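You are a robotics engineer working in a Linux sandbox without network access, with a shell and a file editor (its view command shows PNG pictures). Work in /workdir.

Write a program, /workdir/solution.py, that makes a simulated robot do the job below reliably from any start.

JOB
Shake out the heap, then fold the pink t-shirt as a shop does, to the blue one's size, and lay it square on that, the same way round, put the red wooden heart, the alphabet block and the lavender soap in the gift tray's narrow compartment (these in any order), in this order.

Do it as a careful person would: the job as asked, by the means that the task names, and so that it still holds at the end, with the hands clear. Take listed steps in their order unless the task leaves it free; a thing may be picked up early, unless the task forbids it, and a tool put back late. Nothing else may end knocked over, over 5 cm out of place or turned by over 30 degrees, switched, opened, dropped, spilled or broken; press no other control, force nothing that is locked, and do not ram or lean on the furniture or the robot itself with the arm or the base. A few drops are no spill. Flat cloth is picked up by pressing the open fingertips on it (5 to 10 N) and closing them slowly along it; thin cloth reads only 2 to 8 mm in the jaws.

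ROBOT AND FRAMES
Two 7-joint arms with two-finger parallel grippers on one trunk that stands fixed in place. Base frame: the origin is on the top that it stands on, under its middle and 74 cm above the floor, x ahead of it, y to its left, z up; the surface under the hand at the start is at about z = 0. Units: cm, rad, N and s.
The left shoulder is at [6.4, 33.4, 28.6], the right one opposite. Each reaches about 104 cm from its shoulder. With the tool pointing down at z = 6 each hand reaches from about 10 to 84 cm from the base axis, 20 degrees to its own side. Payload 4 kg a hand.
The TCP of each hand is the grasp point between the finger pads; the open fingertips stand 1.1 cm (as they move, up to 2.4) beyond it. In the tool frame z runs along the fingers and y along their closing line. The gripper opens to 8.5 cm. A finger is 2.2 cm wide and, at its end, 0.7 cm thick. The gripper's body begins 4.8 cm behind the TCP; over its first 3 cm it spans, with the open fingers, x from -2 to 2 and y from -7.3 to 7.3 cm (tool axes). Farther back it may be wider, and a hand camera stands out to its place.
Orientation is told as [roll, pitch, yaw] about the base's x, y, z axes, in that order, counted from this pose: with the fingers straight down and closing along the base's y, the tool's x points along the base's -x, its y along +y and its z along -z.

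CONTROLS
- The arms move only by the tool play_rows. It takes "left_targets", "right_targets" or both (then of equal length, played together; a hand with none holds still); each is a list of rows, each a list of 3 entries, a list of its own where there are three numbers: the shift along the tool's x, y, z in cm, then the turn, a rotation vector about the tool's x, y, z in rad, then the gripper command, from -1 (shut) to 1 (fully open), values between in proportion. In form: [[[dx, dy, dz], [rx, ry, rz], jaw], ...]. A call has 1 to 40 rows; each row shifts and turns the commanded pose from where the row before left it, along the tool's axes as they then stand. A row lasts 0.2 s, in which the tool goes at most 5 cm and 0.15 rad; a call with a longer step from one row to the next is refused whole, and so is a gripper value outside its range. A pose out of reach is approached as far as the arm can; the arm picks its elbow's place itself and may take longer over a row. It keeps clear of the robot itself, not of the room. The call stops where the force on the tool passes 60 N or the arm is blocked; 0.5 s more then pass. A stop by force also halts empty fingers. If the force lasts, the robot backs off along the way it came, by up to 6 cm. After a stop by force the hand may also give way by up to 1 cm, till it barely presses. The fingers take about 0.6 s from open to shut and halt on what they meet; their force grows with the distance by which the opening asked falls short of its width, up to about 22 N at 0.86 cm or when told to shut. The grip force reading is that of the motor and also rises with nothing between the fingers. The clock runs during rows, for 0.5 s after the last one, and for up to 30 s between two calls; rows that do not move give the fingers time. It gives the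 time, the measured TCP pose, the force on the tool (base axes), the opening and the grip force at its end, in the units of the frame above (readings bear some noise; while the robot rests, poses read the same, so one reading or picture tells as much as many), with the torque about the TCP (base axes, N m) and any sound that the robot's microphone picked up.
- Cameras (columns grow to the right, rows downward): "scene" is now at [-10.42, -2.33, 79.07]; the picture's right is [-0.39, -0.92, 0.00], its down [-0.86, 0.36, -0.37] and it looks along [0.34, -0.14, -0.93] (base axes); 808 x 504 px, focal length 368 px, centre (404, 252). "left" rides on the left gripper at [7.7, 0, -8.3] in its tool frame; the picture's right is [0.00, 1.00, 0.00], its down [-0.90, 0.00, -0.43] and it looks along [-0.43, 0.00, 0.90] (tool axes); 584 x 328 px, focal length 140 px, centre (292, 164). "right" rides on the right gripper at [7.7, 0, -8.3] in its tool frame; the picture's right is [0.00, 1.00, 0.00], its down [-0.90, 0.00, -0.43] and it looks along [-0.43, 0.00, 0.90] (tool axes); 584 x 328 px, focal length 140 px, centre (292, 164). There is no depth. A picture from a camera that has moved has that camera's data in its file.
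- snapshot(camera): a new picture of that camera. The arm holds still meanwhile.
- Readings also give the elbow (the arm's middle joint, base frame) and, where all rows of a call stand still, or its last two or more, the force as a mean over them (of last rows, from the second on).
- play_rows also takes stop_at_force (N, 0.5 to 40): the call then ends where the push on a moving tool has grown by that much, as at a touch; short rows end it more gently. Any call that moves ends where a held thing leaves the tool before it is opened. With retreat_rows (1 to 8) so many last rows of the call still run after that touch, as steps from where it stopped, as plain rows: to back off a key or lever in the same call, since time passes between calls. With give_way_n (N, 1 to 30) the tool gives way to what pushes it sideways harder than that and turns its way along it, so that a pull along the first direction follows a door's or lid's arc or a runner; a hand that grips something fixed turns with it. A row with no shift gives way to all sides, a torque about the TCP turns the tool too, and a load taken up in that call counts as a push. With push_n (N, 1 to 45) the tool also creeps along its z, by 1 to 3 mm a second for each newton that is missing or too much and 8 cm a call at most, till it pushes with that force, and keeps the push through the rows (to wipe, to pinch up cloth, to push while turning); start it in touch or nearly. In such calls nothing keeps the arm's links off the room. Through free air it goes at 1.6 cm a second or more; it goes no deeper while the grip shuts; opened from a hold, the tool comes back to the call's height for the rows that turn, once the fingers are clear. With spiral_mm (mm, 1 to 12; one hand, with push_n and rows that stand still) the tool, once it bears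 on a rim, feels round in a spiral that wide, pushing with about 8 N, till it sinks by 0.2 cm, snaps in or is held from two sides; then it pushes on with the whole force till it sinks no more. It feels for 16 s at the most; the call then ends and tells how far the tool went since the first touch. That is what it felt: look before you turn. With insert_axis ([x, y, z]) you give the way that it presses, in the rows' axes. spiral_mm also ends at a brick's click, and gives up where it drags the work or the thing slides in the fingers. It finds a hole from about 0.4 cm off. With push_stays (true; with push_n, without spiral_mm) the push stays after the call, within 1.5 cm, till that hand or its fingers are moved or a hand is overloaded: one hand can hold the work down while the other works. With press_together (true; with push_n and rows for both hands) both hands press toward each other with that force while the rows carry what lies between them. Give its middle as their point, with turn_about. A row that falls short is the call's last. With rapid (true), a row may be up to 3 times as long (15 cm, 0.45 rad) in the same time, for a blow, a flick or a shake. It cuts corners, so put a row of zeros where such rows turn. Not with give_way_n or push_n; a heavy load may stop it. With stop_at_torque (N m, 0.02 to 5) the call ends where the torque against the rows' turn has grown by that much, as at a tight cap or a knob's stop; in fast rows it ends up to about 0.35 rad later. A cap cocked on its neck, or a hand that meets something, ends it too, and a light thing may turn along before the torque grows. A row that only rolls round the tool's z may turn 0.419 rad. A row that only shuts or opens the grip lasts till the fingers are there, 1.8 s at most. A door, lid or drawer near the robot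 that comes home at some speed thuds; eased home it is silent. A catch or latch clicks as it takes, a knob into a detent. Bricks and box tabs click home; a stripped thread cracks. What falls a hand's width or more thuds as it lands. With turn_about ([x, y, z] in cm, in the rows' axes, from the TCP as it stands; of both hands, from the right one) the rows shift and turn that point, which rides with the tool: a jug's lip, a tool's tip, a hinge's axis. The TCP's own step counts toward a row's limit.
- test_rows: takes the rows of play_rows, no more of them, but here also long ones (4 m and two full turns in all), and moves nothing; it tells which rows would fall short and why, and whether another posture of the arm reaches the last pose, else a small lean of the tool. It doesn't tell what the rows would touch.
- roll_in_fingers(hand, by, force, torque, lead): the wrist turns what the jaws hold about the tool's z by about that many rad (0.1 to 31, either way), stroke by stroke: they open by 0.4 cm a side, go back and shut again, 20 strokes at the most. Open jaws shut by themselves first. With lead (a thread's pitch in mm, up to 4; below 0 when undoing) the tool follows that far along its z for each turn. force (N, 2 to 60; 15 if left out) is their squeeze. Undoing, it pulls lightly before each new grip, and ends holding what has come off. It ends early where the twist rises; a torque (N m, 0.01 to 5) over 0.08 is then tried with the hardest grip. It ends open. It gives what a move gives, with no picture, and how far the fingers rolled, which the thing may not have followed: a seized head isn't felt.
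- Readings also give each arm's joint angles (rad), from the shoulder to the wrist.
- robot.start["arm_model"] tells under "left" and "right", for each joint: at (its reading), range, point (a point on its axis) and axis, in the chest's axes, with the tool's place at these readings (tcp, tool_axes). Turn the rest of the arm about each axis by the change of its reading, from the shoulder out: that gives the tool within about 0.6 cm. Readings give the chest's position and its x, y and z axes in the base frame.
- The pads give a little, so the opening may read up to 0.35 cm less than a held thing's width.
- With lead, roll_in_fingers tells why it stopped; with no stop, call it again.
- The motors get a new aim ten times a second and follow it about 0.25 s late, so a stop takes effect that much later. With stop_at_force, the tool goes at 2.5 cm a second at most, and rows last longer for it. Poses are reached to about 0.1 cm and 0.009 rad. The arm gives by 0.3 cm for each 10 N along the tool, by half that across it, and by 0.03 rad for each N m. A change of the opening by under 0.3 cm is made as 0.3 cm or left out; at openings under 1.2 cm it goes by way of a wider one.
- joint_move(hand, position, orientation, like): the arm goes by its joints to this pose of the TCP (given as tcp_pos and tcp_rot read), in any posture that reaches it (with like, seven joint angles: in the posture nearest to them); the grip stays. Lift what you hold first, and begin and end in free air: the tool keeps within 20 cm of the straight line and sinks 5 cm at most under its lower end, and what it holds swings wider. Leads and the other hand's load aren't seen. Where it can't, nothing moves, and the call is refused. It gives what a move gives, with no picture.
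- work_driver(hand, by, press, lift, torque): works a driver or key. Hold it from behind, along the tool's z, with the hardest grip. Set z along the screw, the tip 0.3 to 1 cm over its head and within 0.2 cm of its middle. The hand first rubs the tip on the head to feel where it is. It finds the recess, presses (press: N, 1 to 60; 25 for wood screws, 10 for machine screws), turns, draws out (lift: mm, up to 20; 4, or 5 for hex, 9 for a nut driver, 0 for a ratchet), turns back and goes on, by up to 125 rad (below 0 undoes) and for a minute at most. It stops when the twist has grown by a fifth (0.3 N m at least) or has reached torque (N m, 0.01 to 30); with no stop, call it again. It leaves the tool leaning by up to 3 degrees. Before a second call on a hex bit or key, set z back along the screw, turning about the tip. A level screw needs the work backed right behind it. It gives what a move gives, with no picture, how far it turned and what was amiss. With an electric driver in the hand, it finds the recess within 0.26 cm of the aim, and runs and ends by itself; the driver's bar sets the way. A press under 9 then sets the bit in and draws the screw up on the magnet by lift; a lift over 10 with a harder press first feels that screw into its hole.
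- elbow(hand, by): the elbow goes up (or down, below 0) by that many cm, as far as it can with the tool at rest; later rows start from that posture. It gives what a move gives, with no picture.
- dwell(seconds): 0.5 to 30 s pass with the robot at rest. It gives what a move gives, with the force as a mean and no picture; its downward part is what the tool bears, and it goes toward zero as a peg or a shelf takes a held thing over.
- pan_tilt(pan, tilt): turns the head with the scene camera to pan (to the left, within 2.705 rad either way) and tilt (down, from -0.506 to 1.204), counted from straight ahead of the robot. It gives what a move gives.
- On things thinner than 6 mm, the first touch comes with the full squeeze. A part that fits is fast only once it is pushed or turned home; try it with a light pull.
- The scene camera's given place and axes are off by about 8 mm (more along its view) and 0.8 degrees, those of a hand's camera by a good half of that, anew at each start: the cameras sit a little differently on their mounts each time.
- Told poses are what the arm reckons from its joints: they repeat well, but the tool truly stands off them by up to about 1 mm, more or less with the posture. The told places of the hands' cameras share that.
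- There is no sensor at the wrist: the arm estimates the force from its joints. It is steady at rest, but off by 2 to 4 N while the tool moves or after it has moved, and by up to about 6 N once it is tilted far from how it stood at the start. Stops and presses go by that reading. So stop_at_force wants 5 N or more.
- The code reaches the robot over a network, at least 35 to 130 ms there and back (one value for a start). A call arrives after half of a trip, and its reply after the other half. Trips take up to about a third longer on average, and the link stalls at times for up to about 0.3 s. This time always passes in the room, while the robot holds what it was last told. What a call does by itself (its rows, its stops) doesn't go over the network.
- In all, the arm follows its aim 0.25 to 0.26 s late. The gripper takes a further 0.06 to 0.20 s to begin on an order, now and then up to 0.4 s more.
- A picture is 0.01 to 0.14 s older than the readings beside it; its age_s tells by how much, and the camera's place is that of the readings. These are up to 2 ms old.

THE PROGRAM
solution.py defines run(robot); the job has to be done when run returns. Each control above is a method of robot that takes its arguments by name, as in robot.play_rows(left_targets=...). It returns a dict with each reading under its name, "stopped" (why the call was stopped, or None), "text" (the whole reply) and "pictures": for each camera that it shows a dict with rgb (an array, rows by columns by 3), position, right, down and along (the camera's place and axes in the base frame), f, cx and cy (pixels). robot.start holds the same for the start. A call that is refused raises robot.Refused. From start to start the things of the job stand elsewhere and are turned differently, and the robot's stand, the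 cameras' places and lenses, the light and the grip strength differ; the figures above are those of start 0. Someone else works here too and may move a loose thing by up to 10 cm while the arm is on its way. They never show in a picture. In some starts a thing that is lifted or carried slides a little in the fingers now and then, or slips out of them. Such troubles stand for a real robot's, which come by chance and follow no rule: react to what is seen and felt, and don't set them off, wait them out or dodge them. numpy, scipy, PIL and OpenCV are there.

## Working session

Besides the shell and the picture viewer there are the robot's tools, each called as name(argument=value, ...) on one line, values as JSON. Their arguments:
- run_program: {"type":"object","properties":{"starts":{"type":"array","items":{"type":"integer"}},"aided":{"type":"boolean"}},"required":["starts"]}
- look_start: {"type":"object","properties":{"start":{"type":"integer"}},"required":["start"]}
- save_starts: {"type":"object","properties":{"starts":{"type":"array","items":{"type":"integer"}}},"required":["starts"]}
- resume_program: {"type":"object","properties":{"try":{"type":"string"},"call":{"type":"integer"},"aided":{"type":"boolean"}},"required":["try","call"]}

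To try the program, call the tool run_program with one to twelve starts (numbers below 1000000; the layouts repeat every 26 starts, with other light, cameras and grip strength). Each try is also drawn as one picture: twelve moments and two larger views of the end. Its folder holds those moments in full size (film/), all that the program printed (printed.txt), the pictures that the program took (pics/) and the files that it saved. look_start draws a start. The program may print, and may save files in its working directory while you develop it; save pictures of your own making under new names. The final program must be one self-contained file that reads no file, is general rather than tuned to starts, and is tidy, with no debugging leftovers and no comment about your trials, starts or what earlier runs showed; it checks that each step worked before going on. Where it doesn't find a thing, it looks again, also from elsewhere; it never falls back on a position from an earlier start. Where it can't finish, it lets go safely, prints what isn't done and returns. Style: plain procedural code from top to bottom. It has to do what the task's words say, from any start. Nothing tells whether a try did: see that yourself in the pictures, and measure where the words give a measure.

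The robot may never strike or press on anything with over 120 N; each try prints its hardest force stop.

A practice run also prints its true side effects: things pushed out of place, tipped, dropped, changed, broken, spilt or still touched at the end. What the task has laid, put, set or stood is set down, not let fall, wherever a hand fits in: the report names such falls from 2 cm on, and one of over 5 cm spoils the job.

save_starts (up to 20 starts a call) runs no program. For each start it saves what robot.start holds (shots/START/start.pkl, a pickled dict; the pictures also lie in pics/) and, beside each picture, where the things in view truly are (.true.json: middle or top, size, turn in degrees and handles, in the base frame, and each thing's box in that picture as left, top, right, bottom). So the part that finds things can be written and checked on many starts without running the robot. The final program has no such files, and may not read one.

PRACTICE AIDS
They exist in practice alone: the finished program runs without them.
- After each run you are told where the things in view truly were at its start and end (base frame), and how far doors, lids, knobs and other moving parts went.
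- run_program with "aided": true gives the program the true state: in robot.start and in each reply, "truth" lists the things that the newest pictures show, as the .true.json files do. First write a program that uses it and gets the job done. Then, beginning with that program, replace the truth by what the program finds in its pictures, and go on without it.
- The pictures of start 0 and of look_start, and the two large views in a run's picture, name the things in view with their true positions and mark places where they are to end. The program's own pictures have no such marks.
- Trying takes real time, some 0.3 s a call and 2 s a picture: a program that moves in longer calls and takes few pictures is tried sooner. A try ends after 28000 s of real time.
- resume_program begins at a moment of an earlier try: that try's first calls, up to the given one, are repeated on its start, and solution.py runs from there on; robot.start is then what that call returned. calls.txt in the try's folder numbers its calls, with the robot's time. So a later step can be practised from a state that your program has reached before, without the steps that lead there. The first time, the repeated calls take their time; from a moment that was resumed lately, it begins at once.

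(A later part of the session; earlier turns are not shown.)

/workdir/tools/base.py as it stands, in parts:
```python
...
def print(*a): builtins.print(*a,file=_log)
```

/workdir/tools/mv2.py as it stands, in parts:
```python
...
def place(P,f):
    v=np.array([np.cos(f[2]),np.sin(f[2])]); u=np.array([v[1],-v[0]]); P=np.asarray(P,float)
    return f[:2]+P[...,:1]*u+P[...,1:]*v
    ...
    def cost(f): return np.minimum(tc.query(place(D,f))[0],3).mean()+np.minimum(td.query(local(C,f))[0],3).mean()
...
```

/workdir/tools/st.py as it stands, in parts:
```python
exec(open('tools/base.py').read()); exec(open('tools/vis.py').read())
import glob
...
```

View /workdir/out/m.png

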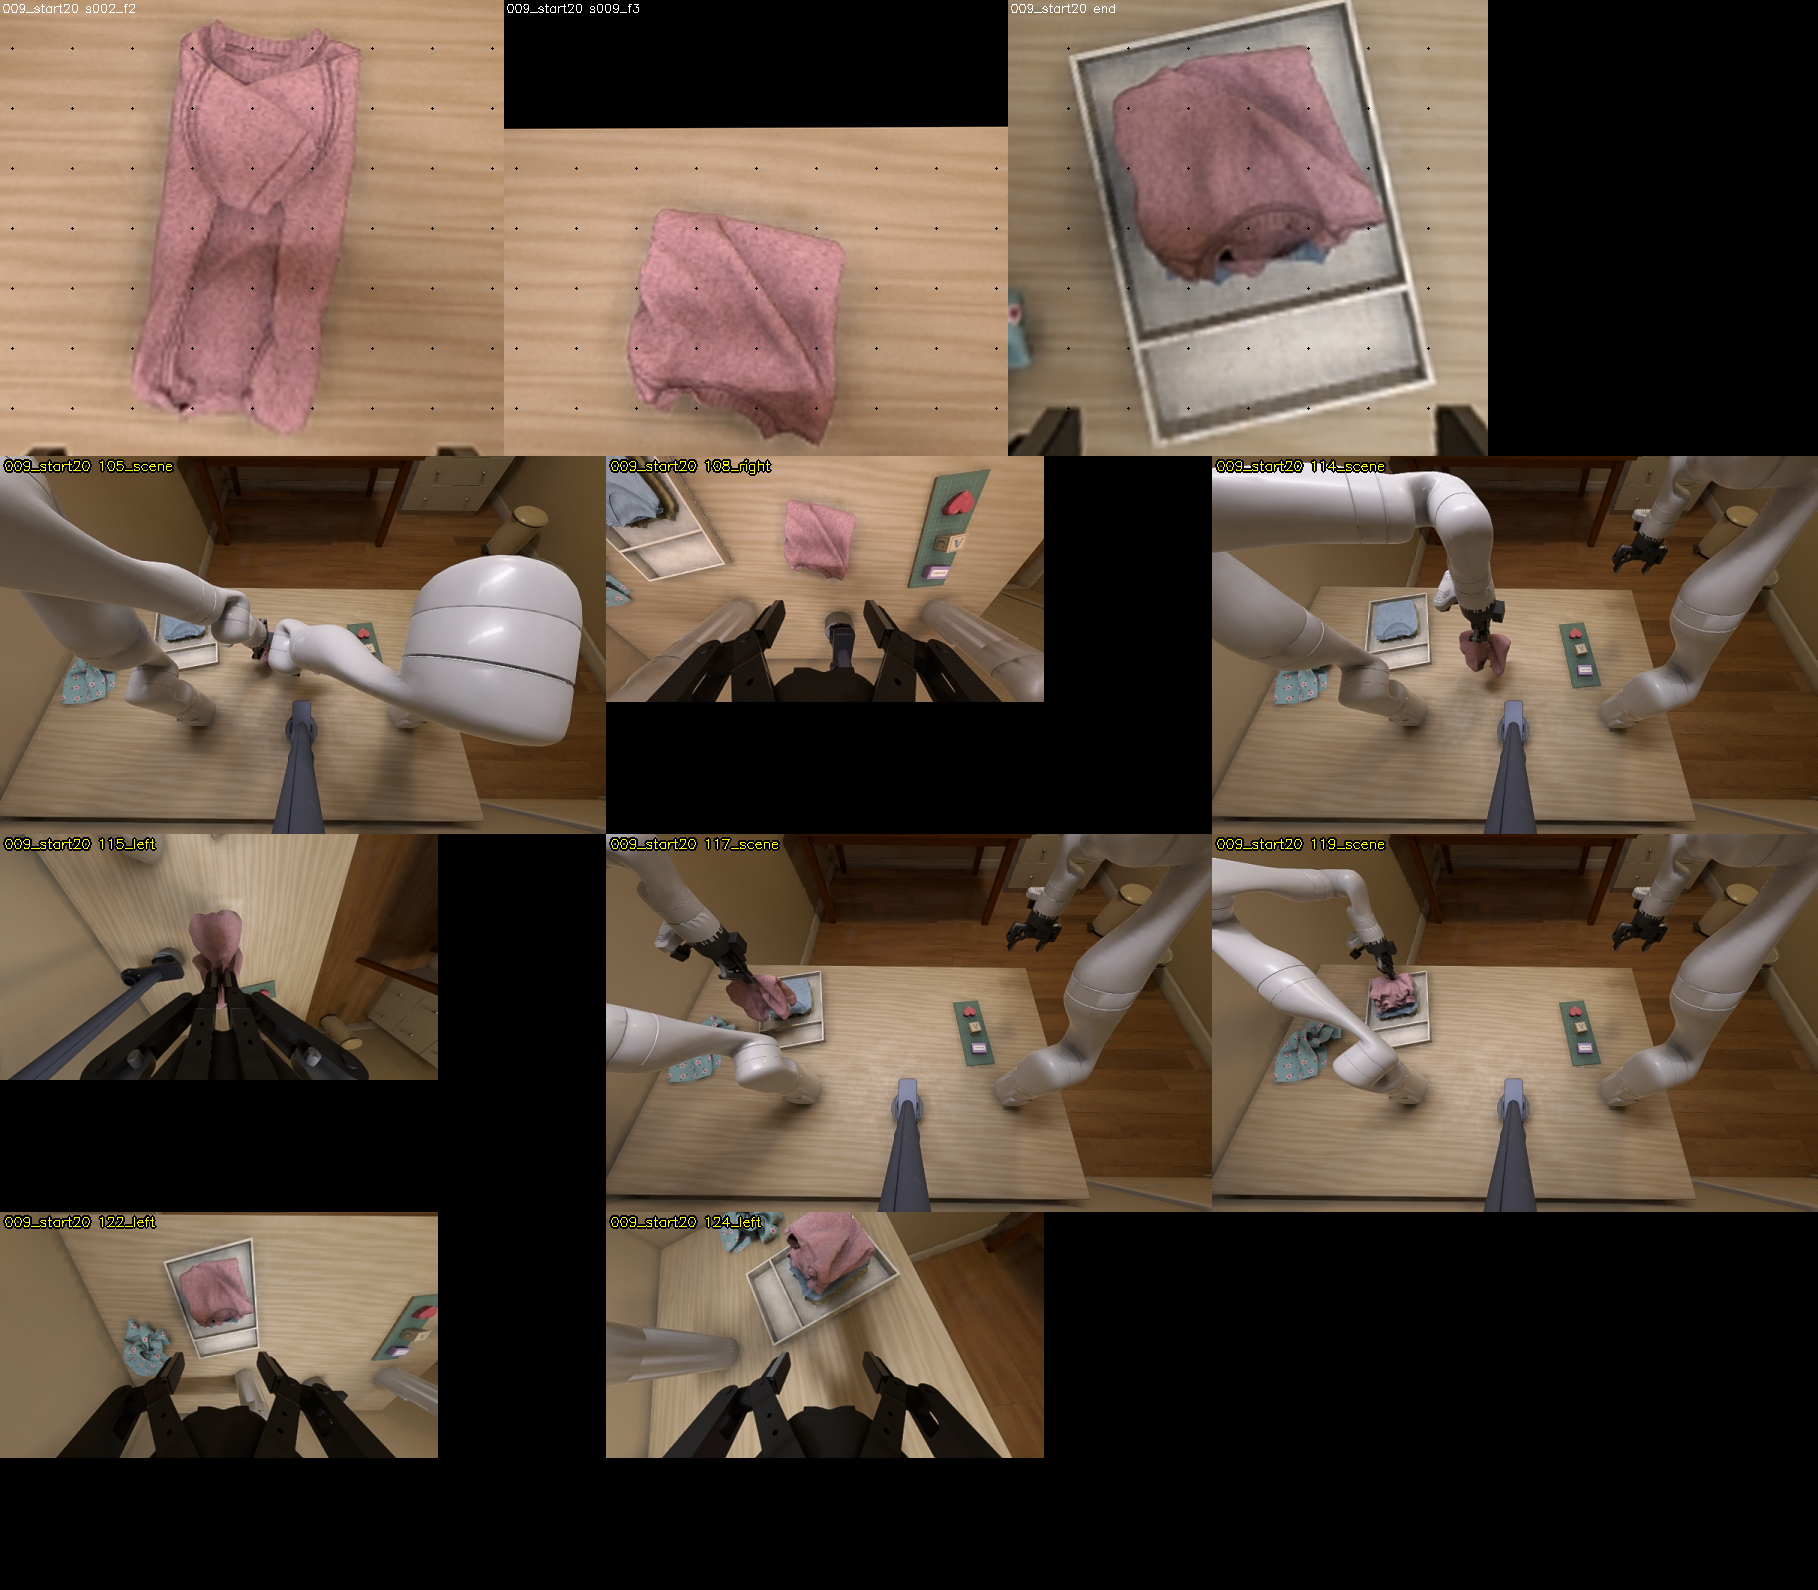

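```bash
cd /workdir; cat > tools/layouts.py <<'E'
import json,numpy as np,cv2,pickle
def rect(c,size,yaw):
    a=np.radians(yaw); u=np.array([np.cos(a),np.sin(a)]); v=np.array([-u[1],u[0]])
    return np.array([np.array(c[:2])+sx*u*size[0]/2+sy*v*size[1]/2 for sx,sy in((1,1),(1,-1),(-1,-1),(-1,1))])
def things(s):
    T={}
    for c in ['scene','left','right']:
        for t in json.load(open(f'shots/{s}/pics/000_{c}.true.json'))['things']: T[t['name']]=t
    k=T["gift tray's narrow compartment"]; a=np.radians(k['yaw']-90)
    T['tray']=dict(centre=np.array(k['top'][:2])+11.8*np.array([np.cos(a),np.sin(a)]),size=[23,32],yaw=k['yaw'])
    if 'small green board' not in T: T['small green board']=dict(centre=T['alphabet block']['centre'],size=[10,26],yaw=T['red wooden heart']['yaw'])
    return T
E
cat > /tmp/t.py <<'E'
exec(open('tools/base.py').read()); exec(open('tools/vis.py').read()); exec(open('tools/mv2.py').read()); exec(open('tools/layouts.py').read())
from scipy.signal import fftconvolve
def px(P): return np.round(np.stack([(75-P[:,1])*2,(70-P[:,0])*2],1)).astype(np.int32)
ims=[]
for s in range(26):
    T=things(s); cost=np.zeros((160,300),np.float32)
    b=T['small green board']; cv2.fillPoly(cost,[px(rect(b['centre'],[10,26],b['yaw']))],0.25)
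    cv2.fillPoly(cost,[px(rect(b['centre'],[6,21],b['yaw']))],2)
    b=T['tray']; cv2.fillPoly(cost,[px(rect(b['centre'],[24,33],b['yaw']))],1)
    cost[:(70-54)*2]=1; cost[(70-12)*2:]=3
    for y in(33,-33): cv2.circle(cost,tuple(px(np.array([[6,y]]))[0]),34,3,-1)
    res={}
    for th in range(-90,91,10):
        f=np.array([0,0,np.radians(th)]); P=place(SHIRT-[0,15],f)
        k=np.zeros((121,121),np.float32); cv2.fillPoly(k,[np.round(60-2*P[:,::-1]).astype(np.int32)],1)
        c=fftconvolve(cost,k[::-1,::-1],'same')/4; c=c[50:100,90:210]
        i,j=np.unravel_index(np.argmin(c),c.shape); res[th]=(round(float(c[i,j])),70-(i+50)/2,75-(j+90)/2)
    best=min(res,key=lambda t:res[t][0]+abs(t)*.01); b45=min([t for t in res if abs(t)<=40],key=lambda t:res[t][0]+abs(t)*.01)
    print(s,'th0',res[0],'<=40:',b45,res[b45],'any',best,res[best])
    im=cv2.cvtColor(np.clip(255-cost*100,0,255).astype(np.uint8),cv2.COLOR_GRAY2BGR)
    for t,col in((b45,(0,0,255)),(best,(255,0,0))):
        cv2.polylines(im,[px(place(SHIRT-[0,15],np.array([*res[t][1:],np.radians(t)])))],True,col,1)
    cv2.putText(im,str(s),(20,22),0,0.7,(0,0,0),2); ims.append(im[10:140,20:280])
ims+=[ims[0]*0]*4
cv2.imwrite('out/m.png',np.vstack([np.hstack(ims[i:i+6]) for i in range(0,30,6)]))
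E
python3 /tmp/t.py
```

```text
0 th0 (3, np.float64(37.5), np.float64(-9.0)) <=40: 20 (0, np.float64(37.0), np.float64(-10.5)) any 20 (0, np.float64(37.0), np.float64(-10.5))
1 th0 (0, np.float64(39.0), np.float64(4.0)) <=40: 0 (0, np.float64(39.0), np.float64(4.0)) any 0 (0, np.float64(39.0), np.float64(4.0))
2 th0 (0, np.float64(38.5), np.float64(-14.5)) <=40: 0 (0, np.float64(38.5), np.float64(-14.5)) any 0 (0, np.float64(38.5), np.float64(-14.5))
3 th0 (0, np.float64(36.0), np.float64(5.0)) <=40: 0 (0, np.float64(36.0), np.float64(5.0)) any 0 (0, np.float64(36.0), np.float64(5.0))
4 th0 (0, np.float64(38.0), np.float64(3.0)) <=40: 0 (0, np.float64(38.0), np.float64(3.0)) any 0 (0, np.float64(38.0), np.float64(3.0))
5 th0 (0, np.float64(38.5), np.float64(10.0)) <=40: 0 (0, np.float64(38.5), np.float64(10.0)) any 0 (0, np.float64(38.5), np.float64(10.0))
6 th0 (0, np.float64(31.0), np.float64(2.0)) <=40: 0 (0, np.float64(31.0), np.float64(2.0)) any 0 (0, np.float64(31.0), np.float64(2.0))
7 th0 (0, np.float64(29.5), np.float64(-6.0)) <=40: 0 (0, np.float64(29.5), np.float64(-6.0)) any 0 (0, np.float64(29.5), np.float64(-6.0))
8 th0 (14, np.float64(39.0), np.float64(20.5)) <=40: -30 (0, np.float64(37.5), np.float64(22.0)) any -30 (0, np.float64(37.5), np.float64(22.0))
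9 th0 (17, np.float64(33.5), np.float64(9.0)) <=40: -30 (0, np.float64(38.0), np.float64(10.0)) any -30 (0, np.float64(38.0), np.float64(10.0))
10 th0 (20, np.float64(37.5), np.float64(-2.5)) <=40: 30 (14, np.float64(31.0), np.float64(-2.0)) any 90 (8, np.float64(32.5), np.float64(0.5))
11 th0 (0, np.float64(30.5), np.float64(-5.0)) <=40: 0 (0, np.float64(30.5), np.float64(-5.0)) any 0 (0, np.float64(30.5), np.float64(-5.0))
12 th0 (0, np.float64(35.0), np.float64(7.0)) <=40: 0 (0, np.float64(35.0), np.float64(7.0)) any 0 (0, np.float64(35.0), np.float64(7.0))
13 th0 (22, np.float64(39.0), np.float64(-10.0)) <=40: 0 (22, np.float64(39.0), np.float64(-10.0)) any 0 (22, np.float64(39.0), np.float64(-10.0))
14 th0 (0, np.float64(38.0), np.float64(12.5)) <=40: 0 (0, np.float64(38.0), np.float64(12.5)) any 0 (0, np.float64(38.0), np.float64(12.5))
15 th0 (0, np.float64(39.0), np.float64(-27.0)) <=40: 0 (0, np.float64(39.0), np.float64(-27.0)) any 0 (0, np.float64(39.0), np.float64(-27.0))
16 th0 (31, np.float64(39.0), np.float64(-1.0)) <=40: 0 (31, np.float64(39.0), np.float64(-1.0)) any 0 (31, np.float64(39.0), np.float64(-1.0))
17 th0 (11, np.float64(39.0), np.float64(8.5)) <=40: 10 (6, np.float64(39.0), np.float64(6.5)) any -70 (0, np.float64(29.5), np.float64(5.5))
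18 th0 (0, np.float64(35.5), np.float64(12.0)) <=40: 0 (0, np.float64(35.5), np.float64(12.0)) any 0 (0, np.float64(35.5), np.float64(12.0))
19 th0 (0, np.float64(30.0), np.float64(4.0)) <=40: 0 (0, np.float64(30.0), np.float64(4.0)) any 0 (0, np.float64(30.0), np.float64(4.0))
20 th0 (0, np.float64(39.0), np.float64(10.0)) <=40: 0 (0, np.float64(39.0), np.float64(10.0)) any 0 (0, np.float64(39.0), np.float64(10.0))
21 th0 (22, np.float64(39.0), np.float64(-10.0)) <=40: -10 (14, np.float64(39.0), np.float64(-9.5)) any 80 (13, np.float64(34.0), np.float64(-7.5))
22 th0 (0, np.float64(35.5), np.float64(-6.0)) <=40: 0 (0, np.float64(35.5), np.float64(-6.0)) any 0 (0, np.float64(35.5), np.float64(-6.0))
23 th0 (0, np.float64(31.5), np.float64(7.5)) <=40: 0 (0, np.float64(31.5), np.float64(7.5)) any 0 (0, np.float64(31.5), np.float64(7.5))
24 th0 (0, np.float64(37.0), np.float64(1.5)) <=40: 0 (0, np.float64(37.0), np.float64(1.5)) any 0 (0, np.float64(37.0), np.float64(1.5))
25 th0 (0, np.float64(35.5), np.float64(11.0)) <=40: 0 (0, np.float64(35.5), np.float64(11.0)) any 0 (0, np.float64(35.5), np.float64(11.0))
```

View /workdir/out/m.png

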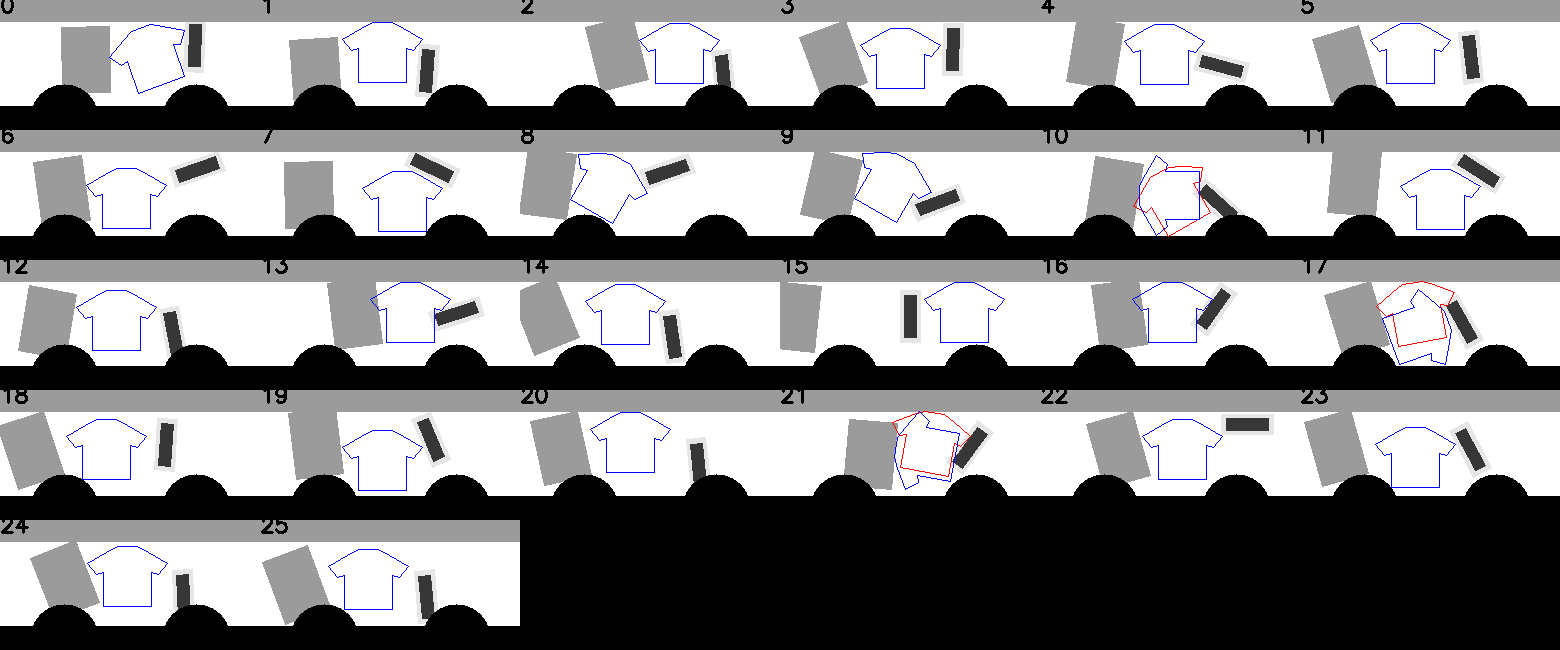

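```bash
cd /workdir; ls; ls runs tools; cat tools/base.py tools/kin.py tools/vis.py
```

```text
out
pics
runs
shots
solution.py
start0
tools
runs:
002_start1
004_start1
005_start1
005_start12
005_start18
005_start19
005_start3
005_start5
006_start1
006_start12
006_start18
006_start19
006_start20
006_start25
006_start3
006_start5
007_start1
007_start12
007_start18
007_start19
007_start20
007_start23
007_start25
007_start5
008_start20
009_start20

tools:
base.py
e1.py
e2.py
e3.py
e4.py
e5.py
e6.py
kin.py
layouts.py
mont.py
mv.py
mv2.py
sheet0.py
st.py
states.py
vis.py
import time, json, pickle
import numpy as np, cv2
from scipy.spatial.transform import Rotation as Rot
R0=np.diag([-1.,1,-1])
def rmat(rpy): return Rot.from_euler('xyz',rpy).as_matrix()@R0
def rpy_of(R): return Rot.from_matrix(R@R0).as_euler('xyz')
def down(yaw=0.,pitch=0.,roll=0.): return rmat([roll,pitch,yaw])
S={}
def init(robot):
    S['robot']=robot; S['r']=robot.start; S['n']=0
    S['jaw']={h:(1.0 if robot.start[h+'_opening']>8 else -1 if robot.start[h+'_opening']<1.5 else robot.start[h+'_opening']/4.25-1) for h in ('left','right')}
def call(name,**kw):
    t=time.time()
    r=getattr(S['robot'],name)(**kw); S['n']+=1
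    if 'left_tcp_pos' in r: S['r']=r
    S['dt']=time.time()-t
    return r
def pose(h): return np.array(S['r'][h+'_tcp_pos']),rmat(S['r'][h+'_tcp_rot'])
def show(tag=''):
    r=S['r']
    print(f"[{S['n']}] {tag} t={r['clock']} real={S.get('dt',0):.1f} stop={r['stopped']}")
    for h in ('left','right'): print('     ',h,r[h+'_tcp_pos'],r[h+'_tcp_rot'],'F',r[h+'_contact_force'],'open',r[h+'_opening'],r[h+'_gripper_force'],'J',r[h+'_joint angles'])
def truth(name='pink'):
    for t in S['r'].get('truth',[]) or []:
        if name in t['name']: return t
def snap(c): return call('snapshot',camera=c)['pictures'][c]
def play(paths,step=4.5,turn=0.14,**kw):
    """paths: hand -> list of (pos,R,jaw[,nrows]); None keeps"""
    n=len(next(iter(paths.values())))
    cur={h:pose(h) for h in paths}; rows={h:[] for h in paths}
    for i in range(n):
        k=1; tg={}
        for h in paths:
            w=paths[h][i]; p0,Ra=cur[h]
            p=p0 if w[0] is None else np.array(w[0],float); R=Ra if w[1] is None else w[1]
            rv=Rot.from_matrix(Ra.T@R).as_rotvec()
            k=max(k,int(np.ceil(np.linalg.norm(p-p0)/step)),int(np.ceil(np.linalg.norm(rv)/turn)),w[3] if len(w)>3 else 1)
            tg[h]=(p,R,rv,S['jaw'][h] if w[2] is None else w[2])
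        for h in paths:
            p,R,rv,j=tg[h]; p0,Ra=cur[h]; j0=S['jaw'][h]
            for a in range(k):
                Rc=Ra@Rot.from_rotvec(rv*a/k).as_matrix()
                rows[h].append([(Rc.T@(p-p0)/k).tolist(),(rv/k).tolist(),float(j0+(j-j0)*(a+1)/k)])
            cur[h]=(p,R); S['jaw'][h]=j
    m=len(next(iter(rows.values())))
    for a in range(0,m,40):
        r=call('play_rows',**{h+'_targets':rows[h][a:a+40] for h in rows},**kw)
        if r['stopped']: break
    return r
def go(h,p=None,R=None,jaw=None,n=1,**kw): return play({h:[(p,R,jaw,n)]},**kw)
def go2(pl,pr,Rl=None,Rr=None,jl=None,jr=None,n=1,**kw): return play({'left':[(pl,Rl,jl,n)],'right':[(pr,Rr,jr,n)]},**kw)
import sys, builtins
_log=open('log.txt','w',buffering=1) if 'runs' in __import__('os').getcwd() else sys.stdout
def print(*a): builtins.print(*a,file=_log)
def fk(model,q,chest=np.array([0,0,28.58])):
    R=np.eye(3); t=np.zeros(3); pts=[]; axes=[]
    for a,p,ax,v in zip(model['at'],model['point'],model['axis'],q):
        p=np.array(p); ax=np.array(ax)/np.linalg.norm(ax)
        pts.append(R@p+t+chest); axes.append(R@ax)
        Rj=Rot.from_rotvec(ax*(v-a)).as_matrix()
        t=t+R@(p-Rj@p); R=R@Rj
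    return R@np.array(model['tcp'])+t+chest, R@np.array(model['tool_axes']).T, np.array(pts), np.array(axes)
def ik(model,p,R,q0,rest=None,it=60):
    q=np.array(q0,float); lo,hi=np.array(model['range']).T
    for i in range(it):
        pc,Rc,pts,ax=fk(model,q)
        e=np.r_[(p-pc)/30,Rot.from_matrix(R@Rc.T).as_rotvec()]
        J=np.vstack([np.cross(ax,pc-pts).T/30,ax.T])
        Ji=J.T@np.linalg.inv(J@J.T+1e-3*np.eye(6))
        dq=Ji@e
        if rest is not None and i<it-10: dq+=(np.eye(7)-Ji@J)@(rest-q)*0.3
        q=np.clip(q+dq*min(1,0.4/max(1e-9,np.abs(dq).max())),lo+.03,hi-.03)
    pc,Rc,pts,ax=fk(model,q)
    return q,np.linalg.norm(p-pc)+30*np.linalg.norm(Rot.from_matrix(R@Rc.T).as_rotvec()),pts
def tool(z,x):
    """tool frame with fingers along z and camera side toward x"""
    z=np.array(z,float); z/=np.linalg.norm(z); x=np.array(x,float); x=x-z*(x@z); x/=np.linalg.norm(x)
    return np.c_[x,np.cross(z,x),z]
def chroma(pic,sig=0.8):
    im=cv2.GaussianBlur(pic['rgb'].astype(np.float32),(0,0),sig)+4
    L=np.log(im); return L[...,0]-L[...,1],L[...,2]-L[...,1],im.mean(2)
def rays(pic,u,v):
    u=np.asarray(u,float)[...,None];v=np.asarray(v,float)[...,None]
    d=pic['along']+(u+.5-pic['cx'])/pic['f']*pic['right']+(v+.5-pic['cy'])/pic['f']*pic['down']
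    return d/np.linalg.norm(d,axis=-1,keepdims=True)
def on_plane(pic,u,v,z=0):
    d=rays(pic,u,v); return pic['position']+d*((z-pic['position'][2])/d[...,2])[...,None]
def project(pic,P):
    d=np.asarray(P,float)-pic['position']; w=np.maximum(d@pic['along'],1e-3)
    return pic['cx']-.5+pic['f']*(d@pic['right'])/w,pic['cy']-.5+pic['f']*(d@pic['down'])/w
def pink(pic):
    a,b,v=chroma(pic); m=((a+b>0.22)&(a+b<0.85)&(a-b>0.05)&(a<0.8)&(v>22)).astype(np.uint8)
    m=cv2.morphologyEx(m,cv2.MORPH_OPEN,np.ones((3,3),np.uint8))
    n,lab,st,_=cv2.connectedComponentsWithStats(m)
    if n<2: return m>0
    return lab==1+np.argmax(st[1:,4])
def lowest_ray(pic,axis):
    v,u=np.nonzero(pink(pic)); d=rays(pic,u,v); dist=np.linalg.norm(axis[:2]-pic['position'][:2])
    z=pic['position'][2]+dist*d[:,2]/np.linalg.norm(d[:,:2],axis=1)
    k=z<z.min()+0.7; r=d[k].mean(0); return pic['position'],r/np.linalg.norm(r)
def meet(lines):
    A=sum(np.eye(3)-np.outer(d,d) for o,d in lines); b=sum((np.eye(3)-np.outer(d,d))@o for o,d in lines)
    p=np.linalg.solve(A,b); return p,max(np.linalg.norm(np.cross(p-o,d)) for o,d in lines)
def ortho(pic,x0=-5,x1=62,y0=-70,y1=75,res=4,z=0):
    X,Y=np.meshgrid(x1-(np.arange(int((x1-x0)*res))+.5)/res,y1-(np.arange(int((y1-y0)*res))+.5)/res,indexing='ij')
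    u,v=project(pic,np.dstack([X,Y,X*0+z]))
    return cv2.remap(pic['rgb'],u.astype(np.float32),v.astype(np.float32),cv2.INTER_CUBIC)
X1,Y1,RES=62,75,4
def cell(i,j): return np.stack([X1-(np.asarray(i)+.5)/RES,Y1-(np.asarray(j)+.5)/RES],-1)
def shirt_pts(pic,z=0.7):
    o=ortho(pic,z=z); m=pink({'rgb':o}); return cell(*np.nonzero(m)),o
```

```bash
cd /workdir; cat tools/mv2.py tools/e4.py tools/e5.py tools/e6.py
```

```text
np.set_printoptions(precision=1,suppress=True,linewidth=200)
SG={'left':1,'right':-1}; OT={'left':'right','right':'left'}; UP=np.array([0,0,1.])
def jaw_of(w): return w/4.25-1
def ext(w): return 2.4-(5.7-np.sqrt(32.5-(w/2-0.6)**2))
def unit(v): v=np.asarray(v,float); return v/max(np.linalg.norm(v),1e-9)
def orient(yaw,lean):
    """lean: horizontal vector, direction the wrist leans to, length = angle"""
    return Rot.from_rotvec([-lean[1],lean[0],0]).as_matrix()@down(yaw)
def hand(h):
    """tip x,y,z,yaw,leanx,leany,opening asked"""
    p,R=pose(h); z=R[:,2]; a=np.arccos(np.clip(-z[2],-1,1)); lean=-unit(z[:2])*a
    Rd=Rot.from_rotvec([lean[1],-lean[0],0]).as_matrix()@R
    yaw=np.arctan2(Rd[1,0],Rd[0,0])+np.pi
    w=p-29*z; az=np.arctan2(w[1]-33*SG[h],w[0]-6); guess=np.pi+az-SG[h]*S['r'][h+'_joint angles'][6]
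    yaw=guess+(yaw-guess+np.pi)%(2*np.pi)-np.pi
    w=(S['jaw'][h]+1)*4.25
    return np.r_[p+2.4*z,yaw,lean,w]
def W(xy=None,z=None,yaw=None,lean=None,w=None,n=1): return dict(xy=xy,z=z,yaw=yaw,lean=lean,w=w,n=n)
def move(paths,step=4.5,turn=0.14,**kw):
    cur={h:hand(h) for h in paths}; seq={h:[cur[h]] for h in paths}
    for i in range(len(next(iter(paths.values())))):
        k=1; tg={}
        for h in paths:
            g=paths[h][i]; a=seq[h][-1]; b=a.copy()
            for key,sl in (('xy',slice(0,2)),('z',2),('yaw',3),('lean',slice(4,6)),('w',6)):
                if g[key] is not None: b[sl]=g[key]
            ang=np.linalg.norm(b[3:6]-a[3:6])*1.03
            k=max(k,g['n'],int(np.ceil((np.linalg.norm(b[:3]-a[:3])+2.4*np.linalg.norm(b[4:6]-a[4:6]))/step)),int(np.ceil(ang/turn))); tg[h]=(a,b)
        for h,(a,b) in tg.items(): seq[h]+=[a+(b-a)*(j+1)/k for j in range(k)]
    m=len(next(iter(seq.values())))
    for s in range(1,m,40):
        rows={}
        for h in paths:
            rows[h]=[]; p0,Ra=pose(h)
            if s>1 and np.linalg.norm(hand(h)[:3]-seq[h][s-1][:3])>0.4: Ra=orient(seq[h][s-1][3],seq[h][s-1][4:6]); p0=seq[h][s-1][:3]-2.4*Ra[:,2]
            for q in seq[h][s:s+40]:
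                R=orient(q[3],q[4:6]); p=q[:3]-2.4*R[:,2]; rv=Rot.from_matrix(Ra.T@R).as_rotvec()
                rows[h].append([(Ra.T@(p-p0)).tolist(),rv.tolist(),float(np.clip(jaw_of(q[6]),-1,1))]); p0,Ra=p,R
            S['jaw'][h]=rows[h][-1][2]
        r=call('play_rows',**{h+'_targets':rows[h] for h in rows},**kw)
        if r['stopped']: print('STOPPED',r['stopped']); break
    for h in paths:
        e=np.linalg.norm(hand(h)[:3]-seq[h][-1][:3])
        if e>0.8: print('SHORT',h,round(e,1),hand(h),seq[h][-1],S['r'][h+'_joint angles'])
    return r
def tr(tag):
    t=truth()
    if t: print('   T',tag,t['own_corners'],'neck',t['neck'],'open',t['lies_open'],'top',t['top_z'])
    return t
def note(tag):
    r=S['r']; print(f"[{S['n']}] {tag} t={r['clock']}",*[f"{h[0]}:{hand(h)} F{r[h+'_contact_force']} o{r[h+'_opening']} g{r[h+'_gripper_force']}" for h in SG])
PARK={'left':[48,38],'right':[48,-38]}
def park(hs=('left','right')):
    move({h:[W(z=max(12,hand(h)[2])),W(PARK[h],20,np.pi,(0,0))] for h in hs})
def pinch(T,w=3.5,z=0.,force=7):
    """T: hand->(xy,yaw)"""
    move({h:[W(z=max(9,hand(h)[2])),W(p,9,yaw,(0,0),w),W(z=z+2),W(z=z+ext(w)-2.4+0.1,n=2)] for h,(p,yaw) in T.items()}); note('down')
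    call('play_rows',push_n=force,**{h+'_targets':[[[0,0,0],[0,0,0],j] for j in [jaw_of(w)]*2+list(np.linspace(jaw_of(w),-1,5))+[-1]] for h in T})
    for h in T: S['jaw'][h]=-1
    note('pinched')
def yaw_for(h,p,closing,camera=None):
    """yaw whose jaws close along closing; the camera toward camera if the wrist allows"""
    az=np.arctan2(p[1]-33*SG[h],p[0]-6); a=np.arctan2(closing[1],closing[0])+np.pi/2
    best=None
    for k in range(-3,5):
        y=a+k*np.pi; off=abs(y-np.pi-az)
        if off>2.6: continue
        c=off*0.2-(0 if camera is None else -np.array([np.cos(y),np.sin(y)])@unit(camera))
        if best is None or c<best[0]: best=(c,y)
    return best[1]
HALF=np.array([[12.2,0],[12.2,16.8],[15.6,15.8],[19.8,21.7],[10.5,27.2],[5,30]]); SHIRT=np.vstack([HALF,HALF[::-1]*[-1,1]])
def place(P,f):
    v=np.array([np.cos(f[2]),np.sin(f[2])]); u=np.array([v[1],-v[0]]); P=np.asarray(P,float)
    return f[:2]+P[...,:1]*u+P[...,1:]*v
def local(P,f):
    v=np.array([np.cos(f[2]),np.sin(f[2])]); u=np.array([v[1],-v[0]]); d=np.asarray(P,float)-f[:2]
    return np.stack([d@u,d@v],-1)
def dense(poly,ds=0.5):
    return np.vstack([np.linspace(a,b,max(1,int(np.linalg.norm(b-a)/ds)),endpoint=False) for a,b in zip(poly,np.roll(poly,-1,0))])
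def outline(m):
    c=max(cv2.findContours(m.astype(np.uint8),cv2.RETR_EXTERNAL,cv2.CHAIN_APPROX_NONE)[0],key=len)[:,0]
    return cell(c[:,1],c[:,0])
def fit(C,poly):
    from scipy.spatial import cKDTree; from scipy.optimize import minimize
    D=dense(poly); tc,td=cKDTree(C),cKDTree(D)
    def cost(f): return np.minimum(tc.query(place(D,f))[0],3).mean()+np.minimum(td.query(local(C,f))[0],3).mean()
    st=[]
    for a in np.arange(0,2*np.pi,0.2):
        f=np.array([0,0,a]); f[:2]=C.mean(0)-place(D.mean(0),f); st.append((cost(f),tuple(f)))
    r=min((minimize(cost,f,method='Nelder-Mead',options=dict(initial_simplex=np.array(f)+np.vstack([np.zeros(3),np.diag([1,1,.1])]),xatol=.01,fatol=.002)) for _,f in sorted(st)[:3]),key=lambda r:r.fun)
    return r.x,r.fun/2
def overhead(tag,c,h='right',z=26):
    o=OT[h]
    move({h:[W(z=max(10,hand(h)[2])),W(np.array(c)-[3,0],z,np.pi,(0,0),8.5)],o:[W(z=max(10,hand(o)[2])),W(PARK[o],20,np.pi,(0,0))]})
    p=snap(h); t=tr(tag); pickle.dump((p,t),open(f"s{S['n']:03d}_{tag}.pkl",'wb'))
    return outline(pink({'rgb':ortho(p,z=0.5)}))
def park(hs=('left','right')):
    play({h:[([*pose(h)[0][:2],max(14,pose(h)[0][2])],None,None),(PARK[h],DN,None)] for h in hs})
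def look(tag):
    p=snap('scene'); t=tr(tag); P,o=shirt_pts(p)
    pickle.dump((p,t),open(f"s{S['n']:03d}_{tag}.pkl",'wb')); return P,t
def lay1(A,yc):
    p=pose(A)[0]
    play({A:[([p[0],p[1],20],None,None),([40,yc,42],DN,None)]}); show('up')
    shake([A])
    play({A:[([x,yc,z],None,None) for x,z in [(48,38),(46,30),(38,18),(28,9),(17,4)]]}); show('laid')
    go(A,jaw=0); park([A])
def lay2(yc,dmax):
    a,b=pose('left')[0],pose('right')[0]; d=np.linalg.norm(a-b)
    play({h:[([*pose(h)[0][:2],15],None,None),([38,yc+SG[h]*max(d,16)/2,38],down(np.pi),None)] for h in SG}); show('up2'); d=max(d,16)
    f0=np.array(S['r']['left_contact_force'])-S['r']['right_contact_force']
    while d<dmax:
        d+=1.5; go2([38,yc+d/2,38],[38,yc-d/2,38]); f=np.array(S['r']['left_contact_force'])-S['r']['right_contact_force']; print(d,f,f0,S['r']['left_opening'],S['r']['right_opening'])
        if f[1]-f0[1]<-10: break
    d-=1.5;go2([38,yc+d/2,38],[38,yc-d/2,38])
    shake(['left','right']); snap('scene'); tr('spread')
    return d
def run(robot):
    init(robot); S['model']=robot.start['arm_model']; t0=time.time()
    c=np.array([t for t in robot.start['truth'] if 'pink' in t['name']][0]['centre'])
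    for h in ('right','left'): jmove(h,PARK[h],DN); show()
    call('pan_tilt',pan=0,tilt=1.1); snap('scene'); snap('right'); snap('left')
    A='right'; yc=7
    play({A:[([c[0],c[1],20],None,1),([c[0],c[1],5.],None,None)]}); go(A,jaw=-1); show('pick')
    lay1(A,yc); P,t=look('rope1')
    for k in (2,3):
        tip=P[P[:,0]>P[:,0].max()-0.7].mean(0); near=P[np.linalg.norm(P-tip,axis=1)<3].mean(0)
        print('tip',tip,near); pinch({A:(near,closing([0,1]))},w=5)
        lay1(A,yc); P,t=look(f'rope{k}')
    T={}
    for h,s in (('left',1),('right',-1)):
        tip=P[s*P[:,0]>(s*P[:,0]).max()-0.7].mean(0); near=P[np.linalg.norm(P-tip,axis=1)<3].mean(0); T[h]=(near,closing([0,1]))
    pinch(T,w=5); d=lay2(yc,42)
    play({h:[([x,yc+SG[h]*d/2,z],None,None) for x,z in [(48,28),(45,16),(36,8),(24,3.5)]] for h in SG}); show('laid')
    go2(None,None,jl=0,jr=0); park(); P,t=look('diag')
    H=np.array(t['own_corners'][:2])[:,:2]; H=H[np.argsort(-H[:,1])]; T={}
    for h,q in zip(SG,H):
        near=P[np.linalg.norm(P-q,axis=1)<3].mean(0); T[h]=(near,closing([1,0]))
    pinch(T,w=5); d=lay2(yc,30)
    play({h:[([x,yc+SG[h]*d/2,z],None,None) for x,z in [(50,34),(46,22),(36,12),(26,6),(17,3.5)]] for h in SG}); show('laid')
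    go2(None,None,jl=0,jr=0); park(); P,t=look('flat')
    go('right',[30,yc,22]); snap('right')
    print('wall',time.time()-t0)
def side_fold(f,s,C,line=7.5):
    L=local(C,f); v=np.array([np.cos(f[2]),np.sin(f[2])]); u=np.array([v[1],-v[0]])*s
    G=[]
    for y in (2.0,20.3):
        e=(s*L[abs(L[:,1]-y)<0.6,0]).max(); G.append(np.array([s*(e-1.0),y]))
    P=place(np.array(G),f); far=int(np.argmax(P[:,0])); fh='left' if P[:,1].mean()>0 else 'right'
    K={fh:far,OT[fh]:1-far}
    pinch({h:(P[k],yaw_for(h,P[k],u,P[k]-P[1-k])) for h,k in K.items()})
    paths={}
    for h,k in K.items():
        r=s*G[k][0]-line; paths[h]=[]
        for a in np.linspace(0,np.pi,9)[1:]:
            paths[h].append(W(place([s*(line+r*np.cos(a)),G[k][1]],f),1.2*a/np.pi+0.8*r*np.sin(a),lean=-u*0.7*a/np.pi,n=2))
    move(paths); note('folded'); snap('scene')
    move({h:[W(w=1.8,n=2),W(n=2),W(hand(h)[:2]-u*3,4,n=3)] for h in K})
def run(robot):
    init(robot); t0=time.time()
    C=overhead('flat',[36,5]); f,e=fit(C,SHIRT); print(f,e)
    side_fold(f,1,C); C=overhead('f1',[36,5],z=22)
    side_fold(f,-1,C); C=overhead('f2',[36,5],z=22)
    print('wall',time.time()-t0)
def strip_frame(C,a0):
    (cx,cy),(w,h),a=cv2.minAreaRect(C.astype(np.float32)); a=np.radians(a)
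    a=a0+(a-a0+np.pi/4)%(np.pi/2)-np.pi/4; f=np.array([cx,cy,a]); L=local(C,f)
    return f,L
def half_fold(C,a0):
    f,L=strip_frame(C,a0); v=np.array([np.cos(f[2]),np.sin(f[2])]); u=np.array([v[1],-v[0]])
    top=L[:,1].max(); print('strip',f,L.min(0),L.max(0))
    G={}
    for h,s in (('left',-1),('right',1)):
        x=s*6.2; G[h]=np.array([x,L[abs(L[:,0]-x)<0.5,1].max()-1.2])
    pinch({h:(place(g,f),yaw_for(h,place(g,f),v,u*np.sign(g[0]))) for h,g in G.items()},w=4)
    line=top-17.6; paths={}
    for h,g in G.items():
        r=g[1]-line
        paths[h]=[W(place([g[0],line+r*np.cos(a)],f),1.0*a/np.pi+0.7*r*np.sin(a),lean=-v*0.5*a/np.pi,n=2) for a in np.linspace(0,np.pi,9)[1:]]
    move(paths); note('folded'); snap('scene')
    move({h:[W(w=1.8,n=2),W(n=2),W(hand(h)[:2]-v*3,4,n=3)] for h in G})
def carry(C,a0,blue,ab):
    f,L=strip_frame(C,a0); v=np.array([np.cos(f[2]),np.sin(f[2])]); print('packet',f,L.min(0),L.max(0))
    top=L[abs(L[:,0])<2,1].max(); g=place([0,top-1.4],f); ln=top-1.4-L[:,1].min(); h='left'
    move({'right':[W(PARK['right'],20)]})
    y0=yaw_for(h,g,v,[0,1]); pinch({h:(g,y0)},w=5,z=0.3)
    vb=np.array([np.cos(ab),np.sin(ab)]); end=blue+vb*(ln+1.4)/2-vb*1.4
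    move({h:[W(g-v*4,9,n=3),W(g-v*11,16,n=3),W(g-v*14,26,n=3)]}); note('up'); snap('scene'); snap('left')
    move({h:[W(end-vb*(ln+2),27,y0+ab-f[2])]},step=3); snap('scene')
    move({h:[W(end-vb*a,4.5+z,lean=vb*l,n=3) for a,z,l in [(ln+1,ln-1,0),(ln*.75,ln*.72,.1),(ln*.45,ln*.45,.2),(ln*.2,ln*.2,.3),(0,0.6,.3)]]}); note('laid'); snap('scene')
    move({h:[W(w=2.5,n=2),W(n=2),W(hand(h)[:2]+vb*1.5,9,n=3)]})
def run(robot):
    init(robot); t0=time.time()
    C=overhead('f2',[36,5],z=22); half_fold(C,-0.1)
    C=overhead('f3',[26,5],z=18)
    carry(C,-0.1,np.array([40.1,45.8]),np.radians(13))
    move({'left':[W([36,45],24,np.pi,(0,0),8.5)]}); p=snap('left'); t=tr('end'); pickle.dump((p,t),open('end.pkl','wb'))
    move({'left':[W([36,20],8,np.pi*1.5,(0,-0.8),8.5)]}); snap('left')
    print('wall',time.time()-t0)
```

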